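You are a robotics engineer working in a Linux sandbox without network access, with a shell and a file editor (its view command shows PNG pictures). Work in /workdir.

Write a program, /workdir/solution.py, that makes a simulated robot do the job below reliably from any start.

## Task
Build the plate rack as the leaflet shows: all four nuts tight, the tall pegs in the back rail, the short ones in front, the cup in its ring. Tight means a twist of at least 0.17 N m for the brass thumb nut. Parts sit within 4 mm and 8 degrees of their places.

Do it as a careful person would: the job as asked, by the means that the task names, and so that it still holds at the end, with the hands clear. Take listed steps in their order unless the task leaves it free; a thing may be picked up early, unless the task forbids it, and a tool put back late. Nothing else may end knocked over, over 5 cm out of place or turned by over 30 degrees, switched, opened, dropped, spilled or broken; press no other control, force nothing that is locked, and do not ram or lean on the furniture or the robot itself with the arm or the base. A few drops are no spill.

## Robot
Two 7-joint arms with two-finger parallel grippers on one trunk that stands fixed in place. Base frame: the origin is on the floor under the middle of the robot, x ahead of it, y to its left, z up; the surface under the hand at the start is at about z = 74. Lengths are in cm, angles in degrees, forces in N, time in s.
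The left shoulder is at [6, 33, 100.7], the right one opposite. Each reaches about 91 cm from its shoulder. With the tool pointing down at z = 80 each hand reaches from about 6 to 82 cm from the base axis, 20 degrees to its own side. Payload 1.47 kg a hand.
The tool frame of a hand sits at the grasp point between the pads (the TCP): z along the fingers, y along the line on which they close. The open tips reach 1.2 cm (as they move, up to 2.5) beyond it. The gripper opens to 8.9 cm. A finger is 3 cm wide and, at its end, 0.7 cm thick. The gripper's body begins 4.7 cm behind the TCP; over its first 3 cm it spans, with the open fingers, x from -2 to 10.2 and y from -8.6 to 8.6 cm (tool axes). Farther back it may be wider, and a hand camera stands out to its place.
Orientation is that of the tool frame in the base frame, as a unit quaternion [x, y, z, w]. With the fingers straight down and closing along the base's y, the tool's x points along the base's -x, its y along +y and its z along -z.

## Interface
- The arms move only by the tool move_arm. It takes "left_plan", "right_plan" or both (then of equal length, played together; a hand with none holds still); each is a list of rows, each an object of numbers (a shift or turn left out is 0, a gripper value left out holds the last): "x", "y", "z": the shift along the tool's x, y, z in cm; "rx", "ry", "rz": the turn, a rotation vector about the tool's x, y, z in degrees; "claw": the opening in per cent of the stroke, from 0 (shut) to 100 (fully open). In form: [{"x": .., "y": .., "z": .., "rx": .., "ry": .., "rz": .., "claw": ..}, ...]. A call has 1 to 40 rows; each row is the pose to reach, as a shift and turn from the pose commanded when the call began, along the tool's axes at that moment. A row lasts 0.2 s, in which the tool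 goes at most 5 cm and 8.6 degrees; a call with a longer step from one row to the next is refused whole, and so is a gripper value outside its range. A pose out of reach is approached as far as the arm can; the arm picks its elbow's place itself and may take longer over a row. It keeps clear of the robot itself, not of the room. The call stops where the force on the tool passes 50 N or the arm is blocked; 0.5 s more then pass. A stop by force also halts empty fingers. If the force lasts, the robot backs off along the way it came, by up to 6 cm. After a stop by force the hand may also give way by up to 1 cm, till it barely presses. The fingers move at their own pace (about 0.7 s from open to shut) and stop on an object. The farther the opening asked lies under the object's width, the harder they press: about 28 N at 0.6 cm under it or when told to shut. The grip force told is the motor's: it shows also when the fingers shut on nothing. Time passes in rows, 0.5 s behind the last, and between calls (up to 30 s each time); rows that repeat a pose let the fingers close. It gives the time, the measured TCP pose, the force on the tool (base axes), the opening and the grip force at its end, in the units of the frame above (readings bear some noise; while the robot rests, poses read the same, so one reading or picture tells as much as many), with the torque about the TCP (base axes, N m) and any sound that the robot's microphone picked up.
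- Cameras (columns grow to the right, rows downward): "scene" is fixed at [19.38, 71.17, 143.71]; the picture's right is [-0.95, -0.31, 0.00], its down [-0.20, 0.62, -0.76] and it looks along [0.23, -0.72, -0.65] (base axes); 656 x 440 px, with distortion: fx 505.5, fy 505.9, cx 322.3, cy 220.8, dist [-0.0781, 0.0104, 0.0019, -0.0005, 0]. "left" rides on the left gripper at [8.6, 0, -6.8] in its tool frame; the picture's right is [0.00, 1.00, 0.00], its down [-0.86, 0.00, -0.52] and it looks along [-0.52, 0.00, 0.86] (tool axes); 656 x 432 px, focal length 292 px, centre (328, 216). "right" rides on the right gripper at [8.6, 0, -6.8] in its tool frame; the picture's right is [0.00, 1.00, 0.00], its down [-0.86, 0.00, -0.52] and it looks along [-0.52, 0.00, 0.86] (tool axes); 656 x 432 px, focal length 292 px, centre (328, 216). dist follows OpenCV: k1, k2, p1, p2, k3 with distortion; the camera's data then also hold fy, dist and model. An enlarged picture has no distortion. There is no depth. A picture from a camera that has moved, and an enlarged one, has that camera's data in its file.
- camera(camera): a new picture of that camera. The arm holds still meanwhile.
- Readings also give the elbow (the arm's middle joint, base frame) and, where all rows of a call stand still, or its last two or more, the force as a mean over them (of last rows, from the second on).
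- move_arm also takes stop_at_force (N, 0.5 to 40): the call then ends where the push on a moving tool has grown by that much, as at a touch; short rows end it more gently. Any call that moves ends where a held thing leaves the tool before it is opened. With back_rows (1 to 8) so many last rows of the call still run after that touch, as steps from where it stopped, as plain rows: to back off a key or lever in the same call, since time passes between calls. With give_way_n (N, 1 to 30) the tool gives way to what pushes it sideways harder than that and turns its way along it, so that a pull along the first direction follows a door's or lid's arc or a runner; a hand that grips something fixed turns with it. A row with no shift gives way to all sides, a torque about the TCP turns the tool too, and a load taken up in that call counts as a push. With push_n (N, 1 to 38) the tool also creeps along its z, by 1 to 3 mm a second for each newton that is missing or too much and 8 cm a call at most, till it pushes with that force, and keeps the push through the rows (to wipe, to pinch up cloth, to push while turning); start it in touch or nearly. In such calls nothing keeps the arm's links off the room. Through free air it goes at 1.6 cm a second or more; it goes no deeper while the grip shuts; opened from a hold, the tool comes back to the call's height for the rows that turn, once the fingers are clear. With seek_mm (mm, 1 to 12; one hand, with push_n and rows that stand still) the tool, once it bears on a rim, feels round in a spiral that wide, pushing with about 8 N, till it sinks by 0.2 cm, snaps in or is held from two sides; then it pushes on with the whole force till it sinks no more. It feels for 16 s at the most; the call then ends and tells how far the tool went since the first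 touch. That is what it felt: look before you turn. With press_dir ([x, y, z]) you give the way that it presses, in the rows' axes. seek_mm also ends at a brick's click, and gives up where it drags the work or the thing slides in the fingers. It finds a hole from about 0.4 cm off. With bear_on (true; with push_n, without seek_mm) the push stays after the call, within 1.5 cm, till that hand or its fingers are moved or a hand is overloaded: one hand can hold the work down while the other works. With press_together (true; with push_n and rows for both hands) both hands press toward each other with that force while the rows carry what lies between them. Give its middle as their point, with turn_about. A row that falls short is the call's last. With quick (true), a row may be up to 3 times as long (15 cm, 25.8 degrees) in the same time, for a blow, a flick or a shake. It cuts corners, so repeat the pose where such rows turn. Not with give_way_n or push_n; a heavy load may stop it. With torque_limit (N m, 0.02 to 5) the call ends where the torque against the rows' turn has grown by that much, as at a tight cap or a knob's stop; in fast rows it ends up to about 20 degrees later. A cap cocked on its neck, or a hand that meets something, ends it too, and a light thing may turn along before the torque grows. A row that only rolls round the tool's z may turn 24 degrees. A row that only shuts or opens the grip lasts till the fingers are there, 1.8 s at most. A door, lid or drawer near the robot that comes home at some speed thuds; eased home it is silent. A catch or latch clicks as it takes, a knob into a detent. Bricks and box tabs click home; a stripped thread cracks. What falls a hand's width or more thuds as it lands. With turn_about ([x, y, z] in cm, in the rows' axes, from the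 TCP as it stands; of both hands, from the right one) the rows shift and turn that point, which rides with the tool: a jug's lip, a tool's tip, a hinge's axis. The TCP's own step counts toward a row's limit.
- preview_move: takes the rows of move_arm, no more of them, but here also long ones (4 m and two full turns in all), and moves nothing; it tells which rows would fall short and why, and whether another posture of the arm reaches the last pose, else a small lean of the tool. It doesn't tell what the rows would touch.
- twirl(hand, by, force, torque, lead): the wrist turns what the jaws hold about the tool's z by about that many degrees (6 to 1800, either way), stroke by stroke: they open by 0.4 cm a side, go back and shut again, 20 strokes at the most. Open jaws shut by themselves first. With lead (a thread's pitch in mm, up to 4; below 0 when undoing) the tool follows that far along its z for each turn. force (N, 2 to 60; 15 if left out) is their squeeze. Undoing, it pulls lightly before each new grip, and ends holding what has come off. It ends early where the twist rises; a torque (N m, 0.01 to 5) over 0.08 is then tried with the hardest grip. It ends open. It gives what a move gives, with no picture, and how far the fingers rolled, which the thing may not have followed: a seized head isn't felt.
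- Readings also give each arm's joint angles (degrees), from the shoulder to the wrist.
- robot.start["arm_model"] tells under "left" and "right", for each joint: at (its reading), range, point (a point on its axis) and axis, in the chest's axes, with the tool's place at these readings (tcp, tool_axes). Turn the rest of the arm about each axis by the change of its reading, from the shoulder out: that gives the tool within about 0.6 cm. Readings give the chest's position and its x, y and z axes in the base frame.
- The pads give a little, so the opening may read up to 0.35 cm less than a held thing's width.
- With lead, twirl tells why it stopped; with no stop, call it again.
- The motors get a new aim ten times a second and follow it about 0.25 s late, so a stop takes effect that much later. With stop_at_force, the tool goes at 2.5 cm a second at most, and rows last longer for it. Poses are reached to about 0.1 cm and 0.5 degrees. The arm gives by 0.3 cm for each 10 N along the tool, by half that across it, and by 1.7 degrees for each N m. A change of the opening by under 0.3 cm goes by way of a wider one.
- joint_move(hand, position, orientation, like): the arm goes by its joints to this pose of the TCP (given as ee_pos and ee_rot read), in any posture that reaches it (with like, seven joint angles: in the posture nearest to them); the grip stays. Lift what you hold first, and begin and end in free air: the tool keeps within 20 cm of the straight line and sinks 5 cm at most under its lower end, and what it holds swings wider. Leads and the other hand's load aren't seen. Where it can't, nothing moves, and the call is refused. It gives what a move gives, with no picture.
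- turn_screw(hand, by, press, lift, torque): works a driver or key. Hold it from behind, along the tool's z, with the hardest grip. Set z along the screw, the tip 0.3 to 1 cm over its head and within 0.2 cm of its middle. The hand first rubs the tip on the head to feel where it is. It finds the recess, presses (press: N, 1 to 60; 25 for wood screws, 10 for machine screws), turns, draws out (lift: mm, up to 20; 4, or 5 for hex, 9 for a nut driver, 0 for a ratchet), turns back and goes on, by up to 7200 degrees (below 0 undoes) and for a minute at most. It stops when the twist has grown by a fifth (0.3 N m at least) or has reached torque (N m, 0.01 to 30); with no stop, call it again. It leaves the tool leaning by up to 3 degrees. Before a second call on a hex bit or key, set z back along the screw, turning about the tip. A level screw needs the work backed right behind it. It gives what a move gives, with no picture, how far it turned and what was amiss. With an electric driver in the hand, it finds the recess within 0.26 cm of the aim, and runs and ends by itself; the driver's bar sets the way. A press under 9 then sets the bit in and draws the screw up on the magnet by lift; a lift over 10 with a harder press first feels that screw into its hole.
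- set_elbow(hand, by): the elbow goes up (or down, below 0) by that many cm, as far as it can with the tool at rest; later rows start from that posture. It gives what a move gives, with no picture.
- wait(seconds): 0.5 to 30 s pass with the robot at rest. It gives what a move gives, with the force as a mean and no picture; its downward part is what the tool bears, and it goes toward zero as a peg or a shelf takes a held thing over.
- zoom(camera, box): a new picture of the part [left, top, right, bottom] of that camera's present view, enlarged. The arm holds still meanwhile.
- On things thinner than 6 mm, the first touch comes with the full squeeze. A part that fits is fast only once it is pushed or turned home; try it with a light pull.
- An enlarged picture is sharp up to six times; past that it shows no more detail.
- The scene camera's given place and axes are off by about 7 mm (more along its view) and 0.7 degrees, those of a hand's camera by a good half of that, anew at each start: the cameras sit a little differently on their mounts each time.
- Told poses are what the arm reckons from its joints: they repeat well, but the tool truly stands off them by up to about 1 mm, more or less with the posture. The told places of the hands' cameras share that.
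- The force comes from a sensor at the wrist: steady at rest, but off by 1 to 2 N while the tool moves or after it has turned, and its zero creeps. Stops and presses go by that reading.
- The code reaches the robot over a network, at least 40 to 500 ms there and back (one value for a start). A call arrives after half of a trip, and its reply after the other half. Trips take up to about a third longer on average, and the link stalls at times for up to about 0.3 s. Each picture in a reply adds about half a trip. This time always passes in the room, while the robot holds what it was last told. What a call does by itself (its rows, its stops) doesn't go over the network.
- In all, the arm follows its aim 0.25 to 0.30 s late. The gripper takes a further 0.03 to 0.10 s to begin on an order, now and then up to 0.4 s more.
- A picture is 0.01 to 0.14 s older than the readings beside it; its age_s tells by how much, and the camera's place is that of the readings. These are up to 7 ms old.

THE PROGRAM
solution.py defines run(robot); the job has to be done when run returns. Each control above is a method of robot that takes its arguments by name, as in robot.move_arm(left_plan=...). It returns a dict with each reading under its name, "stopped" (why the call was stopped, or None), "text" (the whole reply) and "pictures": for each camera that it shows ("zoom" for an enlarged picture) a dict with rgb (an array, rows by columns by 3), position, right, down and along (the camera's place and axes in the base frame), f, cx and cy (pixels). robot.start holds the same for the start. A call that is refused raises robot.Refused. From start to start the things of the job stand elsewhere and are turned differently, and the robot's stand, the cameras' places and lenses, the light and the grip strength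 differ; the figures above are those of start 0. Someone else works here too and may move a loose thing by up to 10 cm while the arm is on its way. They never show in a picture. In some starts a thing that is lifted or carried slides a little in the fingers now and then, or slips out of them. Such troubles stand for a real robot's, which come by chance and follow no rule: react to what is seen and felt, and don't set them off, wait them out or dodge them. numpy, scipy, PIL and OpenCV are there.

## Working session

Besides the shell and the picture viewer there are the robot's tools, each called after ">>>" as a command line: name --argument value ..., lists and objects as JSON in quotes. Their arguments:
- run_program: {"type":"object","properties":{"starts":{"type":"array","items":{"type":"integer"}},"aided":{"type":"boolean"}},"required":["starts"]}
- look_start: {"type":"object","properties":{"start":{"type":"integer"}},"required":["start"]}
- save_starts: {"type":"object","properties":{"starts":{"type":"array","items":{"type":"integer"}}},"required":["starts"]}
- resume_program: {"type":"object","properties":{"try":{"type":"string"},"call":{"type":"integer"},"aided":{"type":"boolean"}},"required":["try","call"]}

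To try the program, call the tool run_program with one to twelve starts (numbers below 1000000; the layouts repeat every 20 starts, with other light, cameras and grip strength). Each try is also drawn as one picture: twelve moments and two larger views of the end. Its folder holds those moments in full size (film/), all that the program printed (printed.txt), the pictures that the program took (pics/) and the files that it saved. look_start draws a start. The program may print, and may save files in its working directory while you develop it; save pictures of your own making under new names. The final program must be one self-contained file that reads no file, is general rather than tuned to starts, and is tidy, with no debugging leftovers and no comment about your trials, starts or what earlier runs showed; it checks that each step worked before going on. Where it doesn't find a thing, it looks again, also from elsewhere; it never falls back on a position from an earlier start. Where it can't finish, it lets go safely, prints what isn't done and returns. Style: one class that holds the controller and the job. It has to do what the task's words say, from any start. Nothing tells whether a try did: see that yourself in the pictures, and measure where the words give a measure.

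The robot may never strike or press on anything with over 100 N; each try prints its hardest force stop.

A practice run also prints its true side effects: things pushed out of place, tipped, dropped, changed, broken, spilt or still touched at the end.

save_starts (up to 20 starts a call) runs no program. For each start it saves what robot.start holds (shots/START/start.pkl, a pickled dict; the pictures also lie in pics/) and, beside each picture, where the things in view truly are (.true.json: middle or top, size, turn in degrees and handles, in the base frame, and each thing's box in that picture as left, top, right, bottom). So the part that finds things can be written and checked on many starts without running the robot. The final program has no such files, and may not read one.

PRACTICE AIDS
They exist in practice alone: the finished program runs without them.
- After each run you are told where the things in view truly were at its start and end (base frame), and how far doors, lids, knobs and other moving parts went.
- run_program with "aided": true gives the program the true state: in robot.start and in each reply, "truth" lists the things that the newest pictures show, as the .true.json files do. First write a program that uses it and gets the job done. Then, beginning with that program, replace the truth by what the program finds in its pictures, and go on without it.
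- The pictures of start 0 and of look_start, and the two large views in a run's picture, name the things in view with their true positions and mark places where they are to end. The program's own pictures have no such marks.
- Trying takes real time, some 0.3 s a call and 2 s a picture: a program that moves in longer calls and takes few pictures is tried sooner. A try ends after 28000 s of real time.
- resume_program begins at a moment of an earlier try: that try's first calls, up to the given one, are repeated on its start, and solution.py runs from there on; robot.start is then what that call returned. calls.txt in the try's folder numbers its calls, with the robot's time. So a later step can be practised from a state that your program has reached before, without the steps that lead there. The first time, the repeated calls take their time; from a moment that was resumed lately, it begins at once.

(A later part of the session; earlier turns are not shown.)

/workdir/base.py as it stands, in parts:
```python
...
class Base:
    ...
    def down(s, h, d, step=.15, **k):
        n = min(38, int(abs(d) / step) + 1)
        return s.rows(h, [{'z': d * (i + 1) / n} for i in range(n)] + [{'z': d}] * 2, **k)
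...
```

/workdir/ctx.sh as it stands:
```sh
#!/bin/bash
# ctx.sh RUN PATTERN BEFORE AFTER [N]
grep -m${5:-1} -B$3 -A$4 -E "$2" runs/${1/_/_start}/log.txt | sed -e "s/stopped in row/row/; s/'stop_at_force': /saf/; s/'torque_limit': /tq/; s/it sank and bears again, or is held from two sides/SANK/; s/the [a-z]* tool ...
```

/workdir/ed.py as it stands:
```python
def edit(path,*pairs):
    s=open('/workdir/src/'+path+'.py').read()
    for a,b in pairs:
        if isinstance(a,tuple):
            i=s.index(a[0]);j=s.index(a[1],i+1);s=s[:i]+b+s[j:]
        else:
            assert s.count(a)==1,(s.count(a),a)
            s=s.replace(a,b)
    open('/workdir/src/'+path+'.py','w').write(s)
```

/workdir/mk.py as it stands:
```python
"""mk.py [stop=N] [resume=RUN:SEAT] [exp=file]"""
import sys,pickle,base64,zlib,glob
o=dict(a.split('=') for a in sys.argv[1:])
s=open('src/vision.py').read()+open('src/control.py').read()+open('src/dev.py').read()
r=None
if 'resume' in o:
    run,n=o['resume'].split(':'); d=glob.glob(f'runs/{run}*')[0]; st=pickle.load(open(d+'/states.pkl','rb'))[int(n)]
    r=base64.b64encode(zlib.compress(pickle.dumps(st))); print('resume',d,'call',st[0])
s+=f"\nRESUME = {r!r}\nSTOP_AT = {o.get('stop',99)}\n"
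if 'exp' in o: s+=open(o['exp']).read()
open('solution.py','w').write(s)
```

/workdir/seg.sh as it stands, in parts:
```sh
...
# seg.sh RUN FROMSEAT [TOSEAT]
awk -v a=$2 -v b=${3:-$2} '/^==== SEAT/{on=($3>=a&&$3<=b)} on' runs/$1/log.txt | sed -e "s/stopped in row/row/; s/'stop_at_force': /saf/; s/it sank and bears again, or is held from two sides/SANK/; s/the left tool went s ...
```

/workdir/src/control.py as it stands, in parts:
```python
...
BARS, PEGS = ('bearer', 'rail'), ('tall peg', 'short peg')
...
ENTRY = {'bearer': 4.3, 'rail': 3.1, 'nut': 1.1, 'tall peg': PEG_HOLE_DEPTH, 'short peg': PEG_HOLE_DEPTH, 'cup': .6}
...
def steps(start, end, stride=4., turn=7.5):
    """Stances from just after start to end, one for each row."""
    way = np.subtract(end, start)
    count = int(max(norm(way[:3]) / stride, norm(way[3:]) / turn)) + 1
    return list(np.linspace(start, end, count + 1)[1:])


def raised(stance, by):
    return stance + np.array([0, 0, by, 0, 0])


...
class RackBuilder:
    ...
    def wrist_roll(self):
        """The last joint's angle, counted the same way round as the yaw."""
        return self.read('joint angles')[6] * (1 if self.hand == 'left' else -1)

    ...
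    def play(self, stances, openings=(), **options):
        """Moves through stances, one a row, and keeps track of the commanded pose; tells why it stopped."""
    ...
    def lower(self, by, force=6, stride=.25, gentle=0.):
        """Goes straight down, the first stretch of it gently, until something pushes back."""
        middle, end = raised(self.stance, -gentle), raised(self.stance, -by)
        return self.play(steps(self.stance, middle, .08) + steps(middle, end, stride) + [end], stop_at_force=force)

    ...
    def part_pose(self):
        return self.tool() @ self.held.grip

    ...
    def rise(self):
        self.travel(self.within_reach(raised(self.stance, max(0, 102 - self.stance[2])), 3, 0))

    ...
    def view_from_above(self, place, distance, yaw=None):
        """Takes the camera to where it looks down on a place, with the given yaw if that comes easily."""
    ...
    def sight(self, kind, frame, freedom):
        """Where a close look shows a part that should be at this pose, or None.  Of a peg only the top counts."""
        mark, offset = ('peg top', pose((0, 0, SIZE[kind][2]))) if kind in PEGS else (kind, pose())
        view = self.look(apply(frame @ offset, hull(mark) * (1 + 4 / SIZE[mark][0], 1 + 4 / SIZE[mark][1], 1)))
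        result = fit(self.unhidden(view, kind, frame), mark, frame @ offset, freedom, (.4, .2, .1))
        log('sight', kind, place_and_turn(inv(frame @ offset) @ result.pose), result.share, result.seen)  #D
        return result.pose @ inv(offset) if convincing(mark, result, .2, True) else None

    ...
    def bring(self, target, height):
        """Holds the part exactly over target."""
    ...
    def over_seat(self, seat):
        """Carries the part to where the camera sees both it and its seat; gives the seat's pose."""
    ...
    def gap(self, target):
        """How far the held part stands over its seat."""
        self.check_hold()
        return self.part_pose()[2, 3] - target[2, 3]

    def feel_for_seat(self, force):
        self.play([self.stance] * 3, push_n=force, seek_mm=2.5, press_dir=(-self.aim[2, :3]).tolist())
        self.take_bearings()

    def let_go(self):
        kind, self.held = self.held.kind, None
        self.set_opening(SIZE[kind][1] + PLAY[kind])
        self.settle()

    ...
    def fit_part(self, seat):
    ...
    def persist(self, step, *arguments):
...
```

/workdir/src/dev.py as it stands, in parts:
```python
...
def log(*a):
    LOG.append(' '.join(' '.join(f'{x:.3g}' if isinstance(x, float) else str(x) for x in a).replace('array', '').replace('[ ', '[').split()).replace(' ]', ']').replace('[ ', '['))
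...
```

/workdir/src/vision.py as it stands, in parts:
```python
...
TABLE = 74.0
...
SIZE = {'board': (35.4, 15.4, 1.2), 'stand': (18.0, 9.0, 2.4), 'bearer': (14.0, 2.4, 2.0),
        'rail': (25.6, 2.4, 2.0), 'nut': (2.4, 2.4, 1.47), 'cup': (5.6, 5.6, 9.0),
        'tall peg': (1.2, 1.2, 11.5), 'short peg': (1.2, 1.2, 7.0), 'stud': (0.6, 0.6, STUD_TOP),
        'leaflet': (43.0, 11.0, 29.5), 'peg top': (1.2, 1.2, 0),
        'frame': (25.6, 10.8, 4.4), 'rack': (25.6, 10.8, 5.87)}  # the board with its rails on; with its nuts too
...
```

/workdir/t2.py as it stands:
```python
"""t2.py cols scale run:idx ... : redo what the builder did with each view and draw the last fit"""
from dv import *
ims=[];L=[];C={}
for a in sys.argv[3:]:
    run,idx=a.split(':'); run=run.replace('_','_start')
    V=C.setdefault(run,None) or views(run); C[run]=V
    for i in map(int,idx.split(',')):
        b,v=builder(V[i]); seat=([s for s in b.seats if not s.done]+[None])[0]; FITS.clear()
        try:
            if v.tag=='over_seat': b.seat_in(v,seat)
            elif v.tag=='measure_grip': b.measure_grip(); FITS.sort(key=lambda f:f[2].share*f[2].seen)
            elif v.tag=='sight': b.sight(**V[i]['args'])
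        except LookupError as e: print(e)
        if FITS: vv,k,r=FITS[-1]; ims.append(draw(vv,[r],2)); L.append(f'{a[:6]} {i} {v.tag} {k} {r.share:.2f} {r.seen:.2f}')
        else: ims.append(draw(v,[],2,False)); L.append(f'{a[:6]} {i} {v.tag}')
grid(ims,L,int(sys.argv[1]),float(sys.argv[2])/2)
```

```bash
cd /workdir && for s in 40 45 48 49 50 52 53; do echo "== $s"; grep -B3 "^turned" runs/013_start$s/log.txt | grep torque_limit | sed -E "s/.*torque_limit': ([0-9.]+).* M (\[[^]]*\]).*/\1 \2/" | tr '\n' ';'; grep "^turned" runs/013_start$s/log.txt | tr '\n' ' '; echo; done; cat runs/013_start*/log.txt | grep "^sight" | awk '{k=$2; s=$(NF-1); if(!(k in m)||s<m[k])m[k]=s; n[k]++} END{for(k in m) print k, m[k], n[k]}'; cat runs/013_start*/log.txt | grep "^sight" | awk '$(NF-1)<0.72 || $NF<0.3' | head -40
```

```text
== 40
0.27 [0.01 0.01 -0.11];0.27 [-0.02 0.04 -0.11];0.23 [0.1 0.08 -0.06];0.27 [-0.07 0.02 -0.08];turned 2.04e+03 turned 2.04e+03 turned 2.09e+03 turned 2.03e+03 
== 45
0.27 [0.07 0.07 -0.1];0.27 [0. 0.02 -0.05];0.27 [0.01 0.03 -0.1];0.27 [-0.05 0.03 -0.05];turned 2.04e+03 turned 2.04e+03 turned 2.1e+03 turned 2.04e+03 
== 48
0.27 [-0.02 0.03 -0.09];0.27 [-0.07 -0.01 -0.07];0.27 [0.01 -0.03 -0.16];0.27 [0.02 0.05 -0.14];turned 2.04e+03 turned 2.04e+03 turned 2.16e+03 turned 2.38e+03 
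== 49
0.27 [-0.01 0.04 -0.09];0.27 [-0.03 0.04 -0.11];0.27 [0. 0.01 -0.17];0.27 [0.03 -0.04 -0.17];turned 2.04e+03 turned 2.04e+03 turned 2.08e+03 turned 2.04e+03 
== 50
0.27 [-0.04 0. -0.09];0.27 [-0.07 0.08 -0.08];0.27 [0. -0.05 -0.15];0.27 [-0.05 -0.03 -0.03];turned 2.04e+03 turned 2.04e+03 turned 2.09e+03 turned 2.08e+03 
== 52
0.27 [-0.05 0.02 -0.19];0.27 [-0.02 0.01 -0.19];0.27 [0.05 0.01 -0.18];0.27 [0. 0.08 -0.08];turned 2.04e+03 turned 2.04e+03 turned 2.04e+03 turned 2.13e+03 
== 53
0.27 [-0.03 0.04 -0.1];0.27 [-0.01 0.06 -0.08];0.27 [0.02 -0.03 -0.16];0.27 [-0.01 -0.01 -0.15];turned 2.04e+03 turned 2.04e+03 turned 2.04e+03 turned 2.17e+03 
bearer 0.889 54
tall 0.562 70
nut 0.304 84
rail 0.89 50
short 0.591 70
cup 0.925 21
sight bearer [-0. 0.01 -0. 0. 0.05 -0.02] 0.917 0.279
sight bearer [-0.04 0. 0.01 -0. 0.53 -0.04] 1 0.277
sight short peg [0.01 -0.01 -0. -0. -0. -0.] 0.591 0.458
sight bearer [-0. -0. -0. 0. -0.23 0.01] 0.974 0.299
sight bearer [-0.02 0. 0. 0. 0.27 -0.09] 0.947 0.299
sight bearer [0.01 -0. -0. 0. 0.17 0.03] 1 0.268
sight bearer [-0.06 0. 0.02 -0. 0.3 0.1] 1 0.268
sight tall peg [-0.15 0.01 0.01 0. 0. -0.] 0.682 0.458
sight tall peg [-0. 0.05 0.08 0. 0. -0.] 0.562 1
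sight tall peg [0.08 0.02 -0. -0. 0. 0.] 0.636 0.458
sight bearer [-0. -0. 0. 0. 0.18 -0.09] 0.944 0.263
sight bearer [0.01 0. -0.01 0. -0.14 -0.] 0.944 0.283
sight bearer [-0.01 -0. 0. 0. 0.26 0.1] 0.971 0.276
sight tall peg [0.05 0.01 0.08 0. 0. -0.] 0.708 1
sight bearer [-0.01 0. 0.01 0. 0.74 0.04] 1 0.279
sight bearer [-0.01 -0. 0.01 0. 0.22 -0.12] 1 0.271
sight short peg [0.06 -0.02 -0.04 0. 0. 0.] 0.708 1
sight bearer [-0.08 -0.01 0.02 0. 0.25 0.75] 0.914 0.259
sight bearer [-0.01 0. 0. -0. 0.09 -0.02] 1 0.267
sight tall peg [0.06 -0.05 0.07 0. 0. -0.] 0.708 1
sight tall peg [-0.03 0.03 0.08 0. 0. -0.] 0.688 1
sight tall peg [-0.04 0.01 0.08 0. 0. -0.] 0.708 1
sight short peg [0.14 0.11 0.12 0. 0. 0.] 0.71 0.646
sight short peg [0.15 -0. 0.06 0. 0. 0.] 0.688 1
sight bearer [0. -0. -0.01 -0. -0.05 -0.01] 0.971 0.28
sight nut [-0.02 0.04 -0.03 0. 0. 0.] 0.304 1
sight short peg [-0.08 0.03 0.05 0. 0. -0.] 0.708 1
sight bearer [-0. 0. 0. -0. 0.01 -0.02] 0.889 0.283
sight bearer [-0. 0. -0. 0. 0.04 -0.01] 1 0.296
sight short peg [-0.01 0. 0. 0. -0. -0.] 0.714 0.438
```

```bash
cd /workdir && for d in runs/*/; do n=$(grep -c "^plan" $d/log.txt 2>/dev/null); echo "$d plans=$n $(grep -h TROUBLE $d/log.txt 2>/dev/null | sed 's/TROUBLE the //' | cut -c1-34 | sort | uniq -c | tr -s ' ' | tr '\n' ';')"; done | grep -v "plans= " | cut -c1-200; grep -l "sight nut .* 0.304 1" runs/013*/log.txt; grep -B2 "sight nut .* 0.304 1" runs/013*/log.txt | cut -c1-150; ls runs/013_start40 | head -30
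```

```text
runs/008_start21/ plans=0 
runs/008_start22/ plans=0 
runs/008_start23/ plans=0 
runs/008_start27/ plans=0 
runs/008_start28/ plans=0 
runs/008_start29/ plans=0 
runs/009_start20/ plans=1  5 bearer does not sit in the fingers;
runs/010_start20/ plans=1  5 bearer does not sit in the fingers;
runs/010_start21/ plans=5  1 arm was held up on its way (stoppe; 3 bearer does not sit in the fingers; 4 place for the nut is not to be see;
runs/010_start35/ plans=1  5 bearer does not sit in the fingers;
runs/011_start20/ plans=0  5 TROUBLE there is no room for the h;
runs/011_start21/ plans=19  3 short peg does not sit in the fing; 1 tall peg does not sit in the finge;
runs/011_start24/ plans=14  1 fingers did not get hold of the nu; 8 tall peg does not sit in the finge;
runs/011_start26/ plans=14  1 fingers met something on their way; 5 place for the tall peg is not to b; 5 tall peg does not sit in the finge;
runs/011_start35/ plans=13  5 place for the tall peg is not to b;
runs/012_start40/ plans=0  5 TROUBLE there is no room for the h;
runs/012_start42/ plans=15  1 bearer was not where it had been s; 6 fingers met something on their way; 1 nut slipped out of the fingers;
runs/012_start43/ plans=13  1 fingers did not get hold of the ta;
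runs/012_start45/ plans=8  1 fingers did not get hold of the nu;
runs/012_start47/ plans=12  1 arm was held up on its way (stoppe; 4 nut was not where it had been seen;
runs/012_start48/ plans=11  2 fingers did not get hold of the nu; 2 nut was not where it had been seen;
runs/012_start49/ plans=11  4 arm did not get to where it was se; 1 fingers did not get hold of the be; 1 nut slipped out of the fingers;
runs/012_start50/ plans=10  2 fingers did not get hold of the nu; 3 place for the nut is not to be see;
runs/012_start52/ plans=13  5 TROUBLE there is no room for the h;
runs/012_start53/ plans=0  5 rails were not seen well enough to;
runs/013_start40/ plans=19 
runs/013_start42/ plans=4  1 rail slipped out of the fingers;
runs/013_start45/ plans=19 
runs/013_start47/ plans=4  1 rail slipped out of the fingers;
runs/013_start48/ plans=19 
runs/013_start49/ plans=19 
runs/013_start50/ plans=19 
runs/013_start52/ plans=19 
runs/013_start53/ plans=19 
runs/013_start52/log.txt
runs/013_start52/log.txt-#155 t336.3 l mv 6 [54.71 25.12 85.77] [10.6 -0. 0.1] o3.31/0 J 37 -29 47 13 ez 128
runs/013_start52/log.txt-#156 V37 sight 3
runs/013_start52/log.txt:sight nut [-0.02 0.04 -0.03 0. 0. 0.] 0.304 1
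calls.txt
film
film.png
log.txt
pics
printed.txt
solution.py
states.pkl
views000.pkl
views020.pkl
views040.pkl
views060.pkl
views080.pkl
views100.pkl
```

```bash
cd /workdir && grep -B1 -H "sight tall peg .* 0.562 1\|sight short peg .* 0.591" runs/013*/log.txt | cut -c1-100; python3 t2.py 3 0.7 013_52:36,37,38; W=150 ./ctx.sh 012_49 slipped 4 3;  W=150 ./ctx.sh 012_42 slipped 4 3
```

```text
runs/013_start40/log.txt-#506 V87 sight 2.8
runs/013_start40/log.txt:sight short peg [0.01 -0.01 -0. -0. -0. -0.] 0.591 0.458
--
runs/013_start45/log.txt-#494 V87 sight 3.7
runs/013_start45/log.txt:sight tall peg [-0. 0.05 0.08 0. 0. -0.] 0.562 1
sight nut [-0.12  0.    0.01 -0.    0.   -0.  ] 1.000 0.786
sight nut [-0.02  0.04 -0.03  0.    0.    0.  ] 0.304 1.000
sight nut [-0.02  0.02  0.    0.    0.    0.  ] 0.964 1.000
#177 t341.4 l mv 2 [41.87 -7.44 76.81] [-0. -0.1 -0.1] o2.57/28 J 84 ez 116
#178 V44 sight 2.7
sight nut [-0.03 -0.02 0. 0. 0. 0.] 0.848 0.821
#179 t345.1 l mv 19 [51.4 7.31 84.42] [-66.3 0.2 -0.1] o0.0/21 J 1 ez 117 row 14: the held thing left the tool MEAS
TROUBLE the nut slipped out of the fingers
plan nut left 2.32 [35.4 -16.55 76.85 0. 0.] [50.4 9.22 81.25 -91.29 0.] 0
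#180 t348.2 l mv 13 [38.05 -12.42 83.93] [-12.1 -0.2 0.1] o3.27/0 J 83 ez 109
#181 t349.2 l set_elbow {'by': 25} [38.08 -12.39 83.95] [-12.1 -0.1 0.1] o3.27/0 J 83 ez 110
#93 t170.3 l mv 2 [43.35 -0.29 76.88] [-0. 0.3 0.1] o2.48/24 J 28 ez 125
#94 V37 sight 2.6
sight nut [-0.03 -0. 0. 0. 0. 0.] 0.933 0.804
#95 t172.8 l mv 18 [48.59 10.86 84.36] [-26.1 0.2 -0.1] o0.0/19 J -6 ez 128 row 9: the held thing left the tool MEAS
TROUBLE the nut slipped out of the fingers
plan nut left 2.31 [50.03 1.45 76.85 -0. 0.] [55.45 38.11 81.25 -86.48 0.] 0
#96 t175.6 l mv 8 [49.83 1.05 83.36] [0. 0.1 -0.1] o3.28/0 J 25 ez 125
#97 V38 sight 3.3
```

View /workdir/pics/m.png

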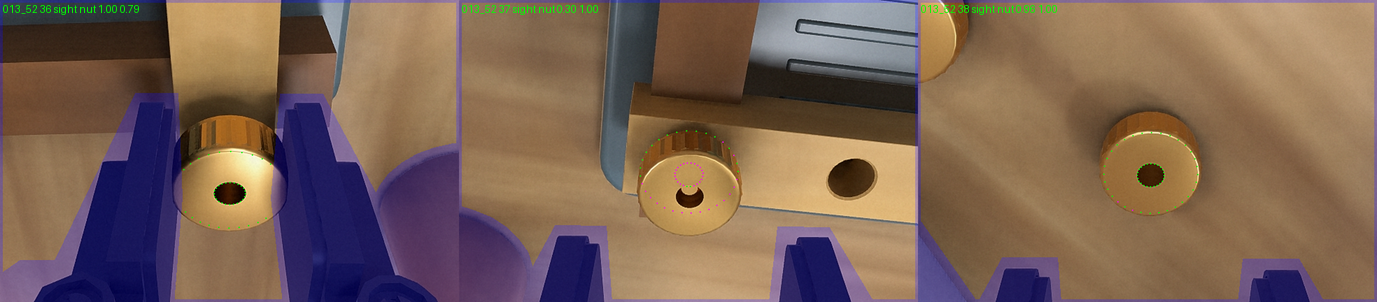

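```bash
cd /workdir && W=170 ./ctx.sh 013_52 "sight nut .* 0.304 1" 14 22 | grep -v "^#.* V[0-9]" | sed 's/ ez [0-9]*//'; for s in 40 45 48 49 50 52 53; do echo "$s: $(grep -hE '^(frame|rack) ' runs/013_start$s/log.txt | head -5 | sed -E 's/[a-z]+ \[([^ ]+) ([^ ]+) [^ ]+ [^ ]+ [^ ]+ ([^ ]+)\].*/(\1 \2 \3)/' | tr '\n' ' ')"; done
```

```text
#144 t317.2 l mv 1 [54.61 25.09 81.22] [82. 0.1 -0.1] o2.48/28 J 49 -41 43 76
#145 t319.5 l mv 8 {tq0.14} [54.59 25.05 81.15] [-88.3 -0.2 -0.] F [-1. -2.7 -0.1] M [0.04 -0.04 0.01] o2.48/28 J 22 -13 40 -83
#146 t320.6 l mv 1 [54.68 25.16 81.24] [-87.9 0. 0.] o3.28/0 J 22 -13 40 -83
#147 t323.5 l mv 11 [54.72 25.16 81.26] [82.1 -0. 0.] o3.28/0 J 49 -42 43 75
#148 t324.6 l mv 1 [54.63 25.17 81.26] [82.1 -0. -0.2] o2.52/28 J 49 -42 43 75
#149 t326.9 l mv 8 {tq0.14} [54.64 25.04 81.21] [-48.5 -0.2 -0.2] F [0.9 -0.3 -0.2] M [0.11 0.15 -0.13] o2.48/28 J 28 -20 41 -46 row 8: TORQUE MEAS
#150 t328.0 l mv 1 [54.67 24.97 81.19] [-48.5 -0.2 -0.2] o3.31/0 J 29 -20 41 -46
#151 t330.1 l mv 7 [54.73 25.11 81.28] [19.3 -0. 0.2] o3.31/0 J 37 -29 41 18
#152 t331.2 l mv 1 [54.72 25.13 81.28] [19.3 -0. 0.1] o2.52/28 J 37 -29 41 18
#153 t333.2 l mv 15 {tq0.27} [54.73 25.12 81.27] [10.4 -0. 0.1] F [0.3 0.4 -0.1] M [-0.05 0.02 -0.19] o2.48/28 J 36 -27 41 10 row 4: TORQUE MEAS
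#154 t334.4 l mv 1 [54.73 25.12 81.28] [10.6 -0. 0.1] o3.31/0 J 36 -27 41 10
turned 2.04e+03
#155 t336.3 l mv 6 [54.71 25.12 85.77] [10.6 -0. 0.1] o3.31/0 J 37 -29 47 13
sight nut [-0.02 0.04 -0.03 0. 0. 0.] 0.304 1
==== SEAT 5 call 156
plan nut left 2.16 [46.05 -14.43 76.85 -135. 0.] [56.22 2.8 81.25 -87.17 0.] 0
#157 t342.6 l mv 24 [46.11 -14.5 83.31] [-135. -0.3 0.] o3.31/0 J 46 6 56 -82
sight nut [-0.02 0.02 0. 0. 0. 0.] 0.964 1
#159 t344.9 l mv 6 [46.1 -14.34 78.37] [-134.8 -0.3 0.] o3.28/0 J 45 6 50 -82
#160 t346.9 l mv 6 {saf7} [46.12 -14.43 76.83] [-134.9 -0.3 0.] F [0. 0. 0.1] M [0. 0.01 0.01] o3.31/0 J 46 6 48 -82
#161 t348.4 l mv 2 [46.11 -14.43 76.83] [-134.9 -0.3 0.] o2.48/28 J 46 6 48 -82
#162 t351.9 l mv 14 [60.1 9.08 84.46] [-87.1 0.2 0.1] o2.48/28 J 31 -8 54 -67
grip nut change [-0.09 -0.02 0.03 0. 0.25 -0.] 1 0.786
frame [-0.11 -0.31 -0.05 0. 0. 0.82] 1 0.359
#165 t354.9 l mv 9 [56.11 2.79 82.58] [-87.1 0.2 0.1] o2.48/28 J 36 -6 50 -59
bring [-0.02 0.02 -0.03] 0
#166 t357.6 l mv 18 {saf6} [56.07 2.77 82.17] [-87.1 0.2 0.2] F [-0.4 0.1 -0.1] M [0.02 0.04 0.01] o2.48/28 J 36 -6 50 -59 row 10: FORCE LINE
gap nut 1.02 [-0.03 -0.05]
#167 t363.8 l mv 3 {'push_n': 8, 'seek_mm': 2.5} [56.06 2.8 81.75] [-87.2 0.1 1.] F [-1.1 0.1 1.6] M [0.05 -0.04 0.02] o2.48/28 J 36 -6 51 -59 row 3: SANK MEAS {'w
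gap after seek nut 0.596 [-0.08 -0.01]
sight nut [-0.04 -0.01 0.01 0. -0. 0.] 1 0.786
#169 t365.4 l mv 2 [56.06 2.79 81.77] [-87.2 0.2 1.1] o3.28/0 J 36 -6 51 -59
40: (0.04 0.04 -0.14) (-0.04 0.03 -0.1) (-0.03 -0.06 0.08) (0.02 0.04 0.) (-0.09 -0.03 -0.06) 
45: (-0.04 -0. -0.47) (-0.09 -0.02 0.19) (-0.06 -0.13 -0.26) (-0. 0.05 -0.07) (0. -0.13 -0.05) 
48: (0.01 -0. -0.09) (0.03 -0.06 0.15) (-0.01 -0.05 -0.08) (0.18 -0.17 -0.08) (-0.06 -0.01 -0.61) 
49: (-0.02 -0.02 -0.19) (-0.08 -0.18 0.32) (-0.11 -0.08 -0.13) (0.09 -0.01 0.15) (-0.03 -0.08 -0.13) 
50: (0.03 -0. -0.15) (-0.04 -0.01 0.27) (-0. -0.03 -0.33) (0.09 -0.01 -0.15) (-0.04 -0.04 0.08) 
52: (-0.12 0.04 0.07) (-0.11 -0.31 0.82) (-0.02 -0.06 -0.22) (-0. -0.04 0.04) (-0.01 0.01 0.03) 
53: (-0.07 0.01 -0.14) (-0.06 0. 0.11) (0.01 -0.07 -0.18) (-0.06 -0.03 0.01) (0.06 0.01 0.08) 
```

```bash
cd /workdir && python3 - <<'E'
from ed import edit
edit('control',
(("    def insert(self, seat):","    def turning_range"),'''    def push_home(self, target):
        """Lowers the held part and feels its way past every edge that it catches on; tells whether it is down."""
        kind = self.held.kind
        home = .8 if kind == 'nut' else .28
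        for force in (8, 8, 11, 14):
            self.lower(self.gap(target) + .9, 10 if kind in BARS else 6, .2, .6)
            log('gap', kind, self.gap(target), (self.part_pose() - target)[:2, 3])  #D
            if home < self.gap(target) < ENTRY[kind] + .3:
                self.feel_for_seat(force)
                log('gap after seek', kind, self.gap(target), (self.part_pose() - target)[:2, 3])  #D
            if not home < self.gap(target) < ENTRY[kind] - .5:
                break
        return -.35 < self.gap(target) < home

    def insert(self, seat):
        """Sets the held part onto its studs, or into its hole or ring."""
        kind, entry = seat.kind, ENTRY[seat.kind]
        for _ in range(4):
            target = self.over_seat(seat)
            self.bring(target, entry + .3)
            if self.push_home(target):
                seen = self.sight(kind, self.part_pose(), (.3, .3, .05, 0, kind in BARS, kind in BARS))
                if seen is not None and norm((seen - target)[:2, 3]) < .8 and abs(seen[2, 0]) < .035:
                    return target
            self.play(steps(self.stance, raised(self.stance, entry + 1 - self.gap(target)), .6))
        raise LookupError(f'the {kind} did not go into its place')

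'''))
edit('dev',
("""            r = getattr(s.r, name)(**k); s.n += 1; h = s.b.hand
""","""            h = s.b.hand
            if name == 'move_arm' and s.b.held and s.drop and len(k[h + '_plan']) > 4:
                s.drop[0] -= 1
            if name == 'move_arm' and s.b.held and s.drop and s.drop[0] < 0:
                rows = k[h + '_plan']; i = int(s.drop[1] * (len(rows) - 2)); s.drop = None
                rows = [dict(r) for r in (rows + rows[-1:] * 3)[:i + 4]]; rows[i]['claw'] = (SIZE[s.b.held.kind][1] + 1.) / .089
                s.r.move_arm(**{h + '_plan': rows}); s.n += 1; log('DROP', s.b.held.kind, i, len(k[h + '_plan']))
                r = s.r.move_arm(**{h + '_plan': [dict(claw=0 if s.b.held.kind != 'cup' else 80)]})
                if s.b.held.kind == 'cup': r[h + '_opening'] = 0.
                r['stopped'] = 'the held thing left the tool; the commanded pose is now the measured one'
            else:
                r = getattr(s.r, name)(**k)
            s.n += 1
"""),
("s.Refused = r.Refused; s.n = 0","s.Refused = r.Refused; s.n = 0; s.drop = None"))
E
cat > exp_drop.py <<'E'
def EXPERIMENT(b):
    seed = int(sum(b.robot.start['left_ee_pos']) * 100 + b.robot.start['pictures']['left']['rgb'].sum())
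    rng = np.random.default_rng(seed)
    b.persist(b.survey)
    first = rng.integers(0, 4) if rng.random() < .5 else 4
    log('FIRST', first)
    for n, seat in enumerate(b.seats):
        if first < 4 and n >= 4: break
        if n < first or (8 <= n < 18 and rng.random() < .4):
            b.persist(b.fit_part, seat); continue
        b.robot.drop = [int(rng.random() < .25), rng.random()]
        try:
            b.fit_part(seat)
        except LookupError as e:
            log('TROUBLE', e)
            if b.held: b.let_go()
            place = np.r_[b.stance[:2], TABLE]
            try:
                b.rise()
                b.view_from_above(place, 30); b.view_from_above(place, 25, b.stance[3] + (80 if b.wrist_roll() < 0 else -80))
            except LookupError as e: log('TROUBLE', e)
    b.rise()
E
python3 mk.py exp=exp_drop.py; grep -n "^8[6-9]\b\|^9[0-3]\b" runs/013_start42/calls.txt | cut -c1-200 | head; W=150 ./ctx.sh 012_43 "did not get hold" 6 2
```

```text
86:86 169.0 s move_arm
87:87 173.2 s move_arm
88:88 180.1 s move_arm
89:89 182.3 s move_arm
90:90 185.1 s move_arm
91:91 185.2 s camera
92:92 186.2 s camera
93:93 187.9 s move_arm
#449 t955.9 l mv 4 [53.22 -15.24 89.04] [-49. 8.1 -0.3] o2.04/0 J -1 ez 120
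#450 t959.3 l mv 13 {saf7} [53.25 -15.26 84.82] [-49. 8. -0.2] F [0. -0.2 -0.2] M [0.03 0. 0.] o2.04/0 J -1 ez 119
#451 t960.8 l mv 2 [53.25 -15.26 84.85] [-49. 8. -0.2] o1.2/28 J -1 ez 119
#452 V85 sight 3.1
sight tall peg [-0.05 -0.14 0. 0. 0. 0.] 0.478 0.479
#453 t962.8 l mv 2 [53.25 -15.26 84.85] [-49. 8. -0.2] o2.08/0 J -1 ez 119
TROUBLE the fingers did not get hold of the tall peg
#454 t965.6 l mv 10 [53.18 -15.27 104.01] [-49. 8. -0.2] o2.08/0 J -2 ez 121
#455 t972.0 l mv 27 [31.9 59.96 106.01] [45.8 0.1 0.] o2.08/0 J 16 ez 129
```

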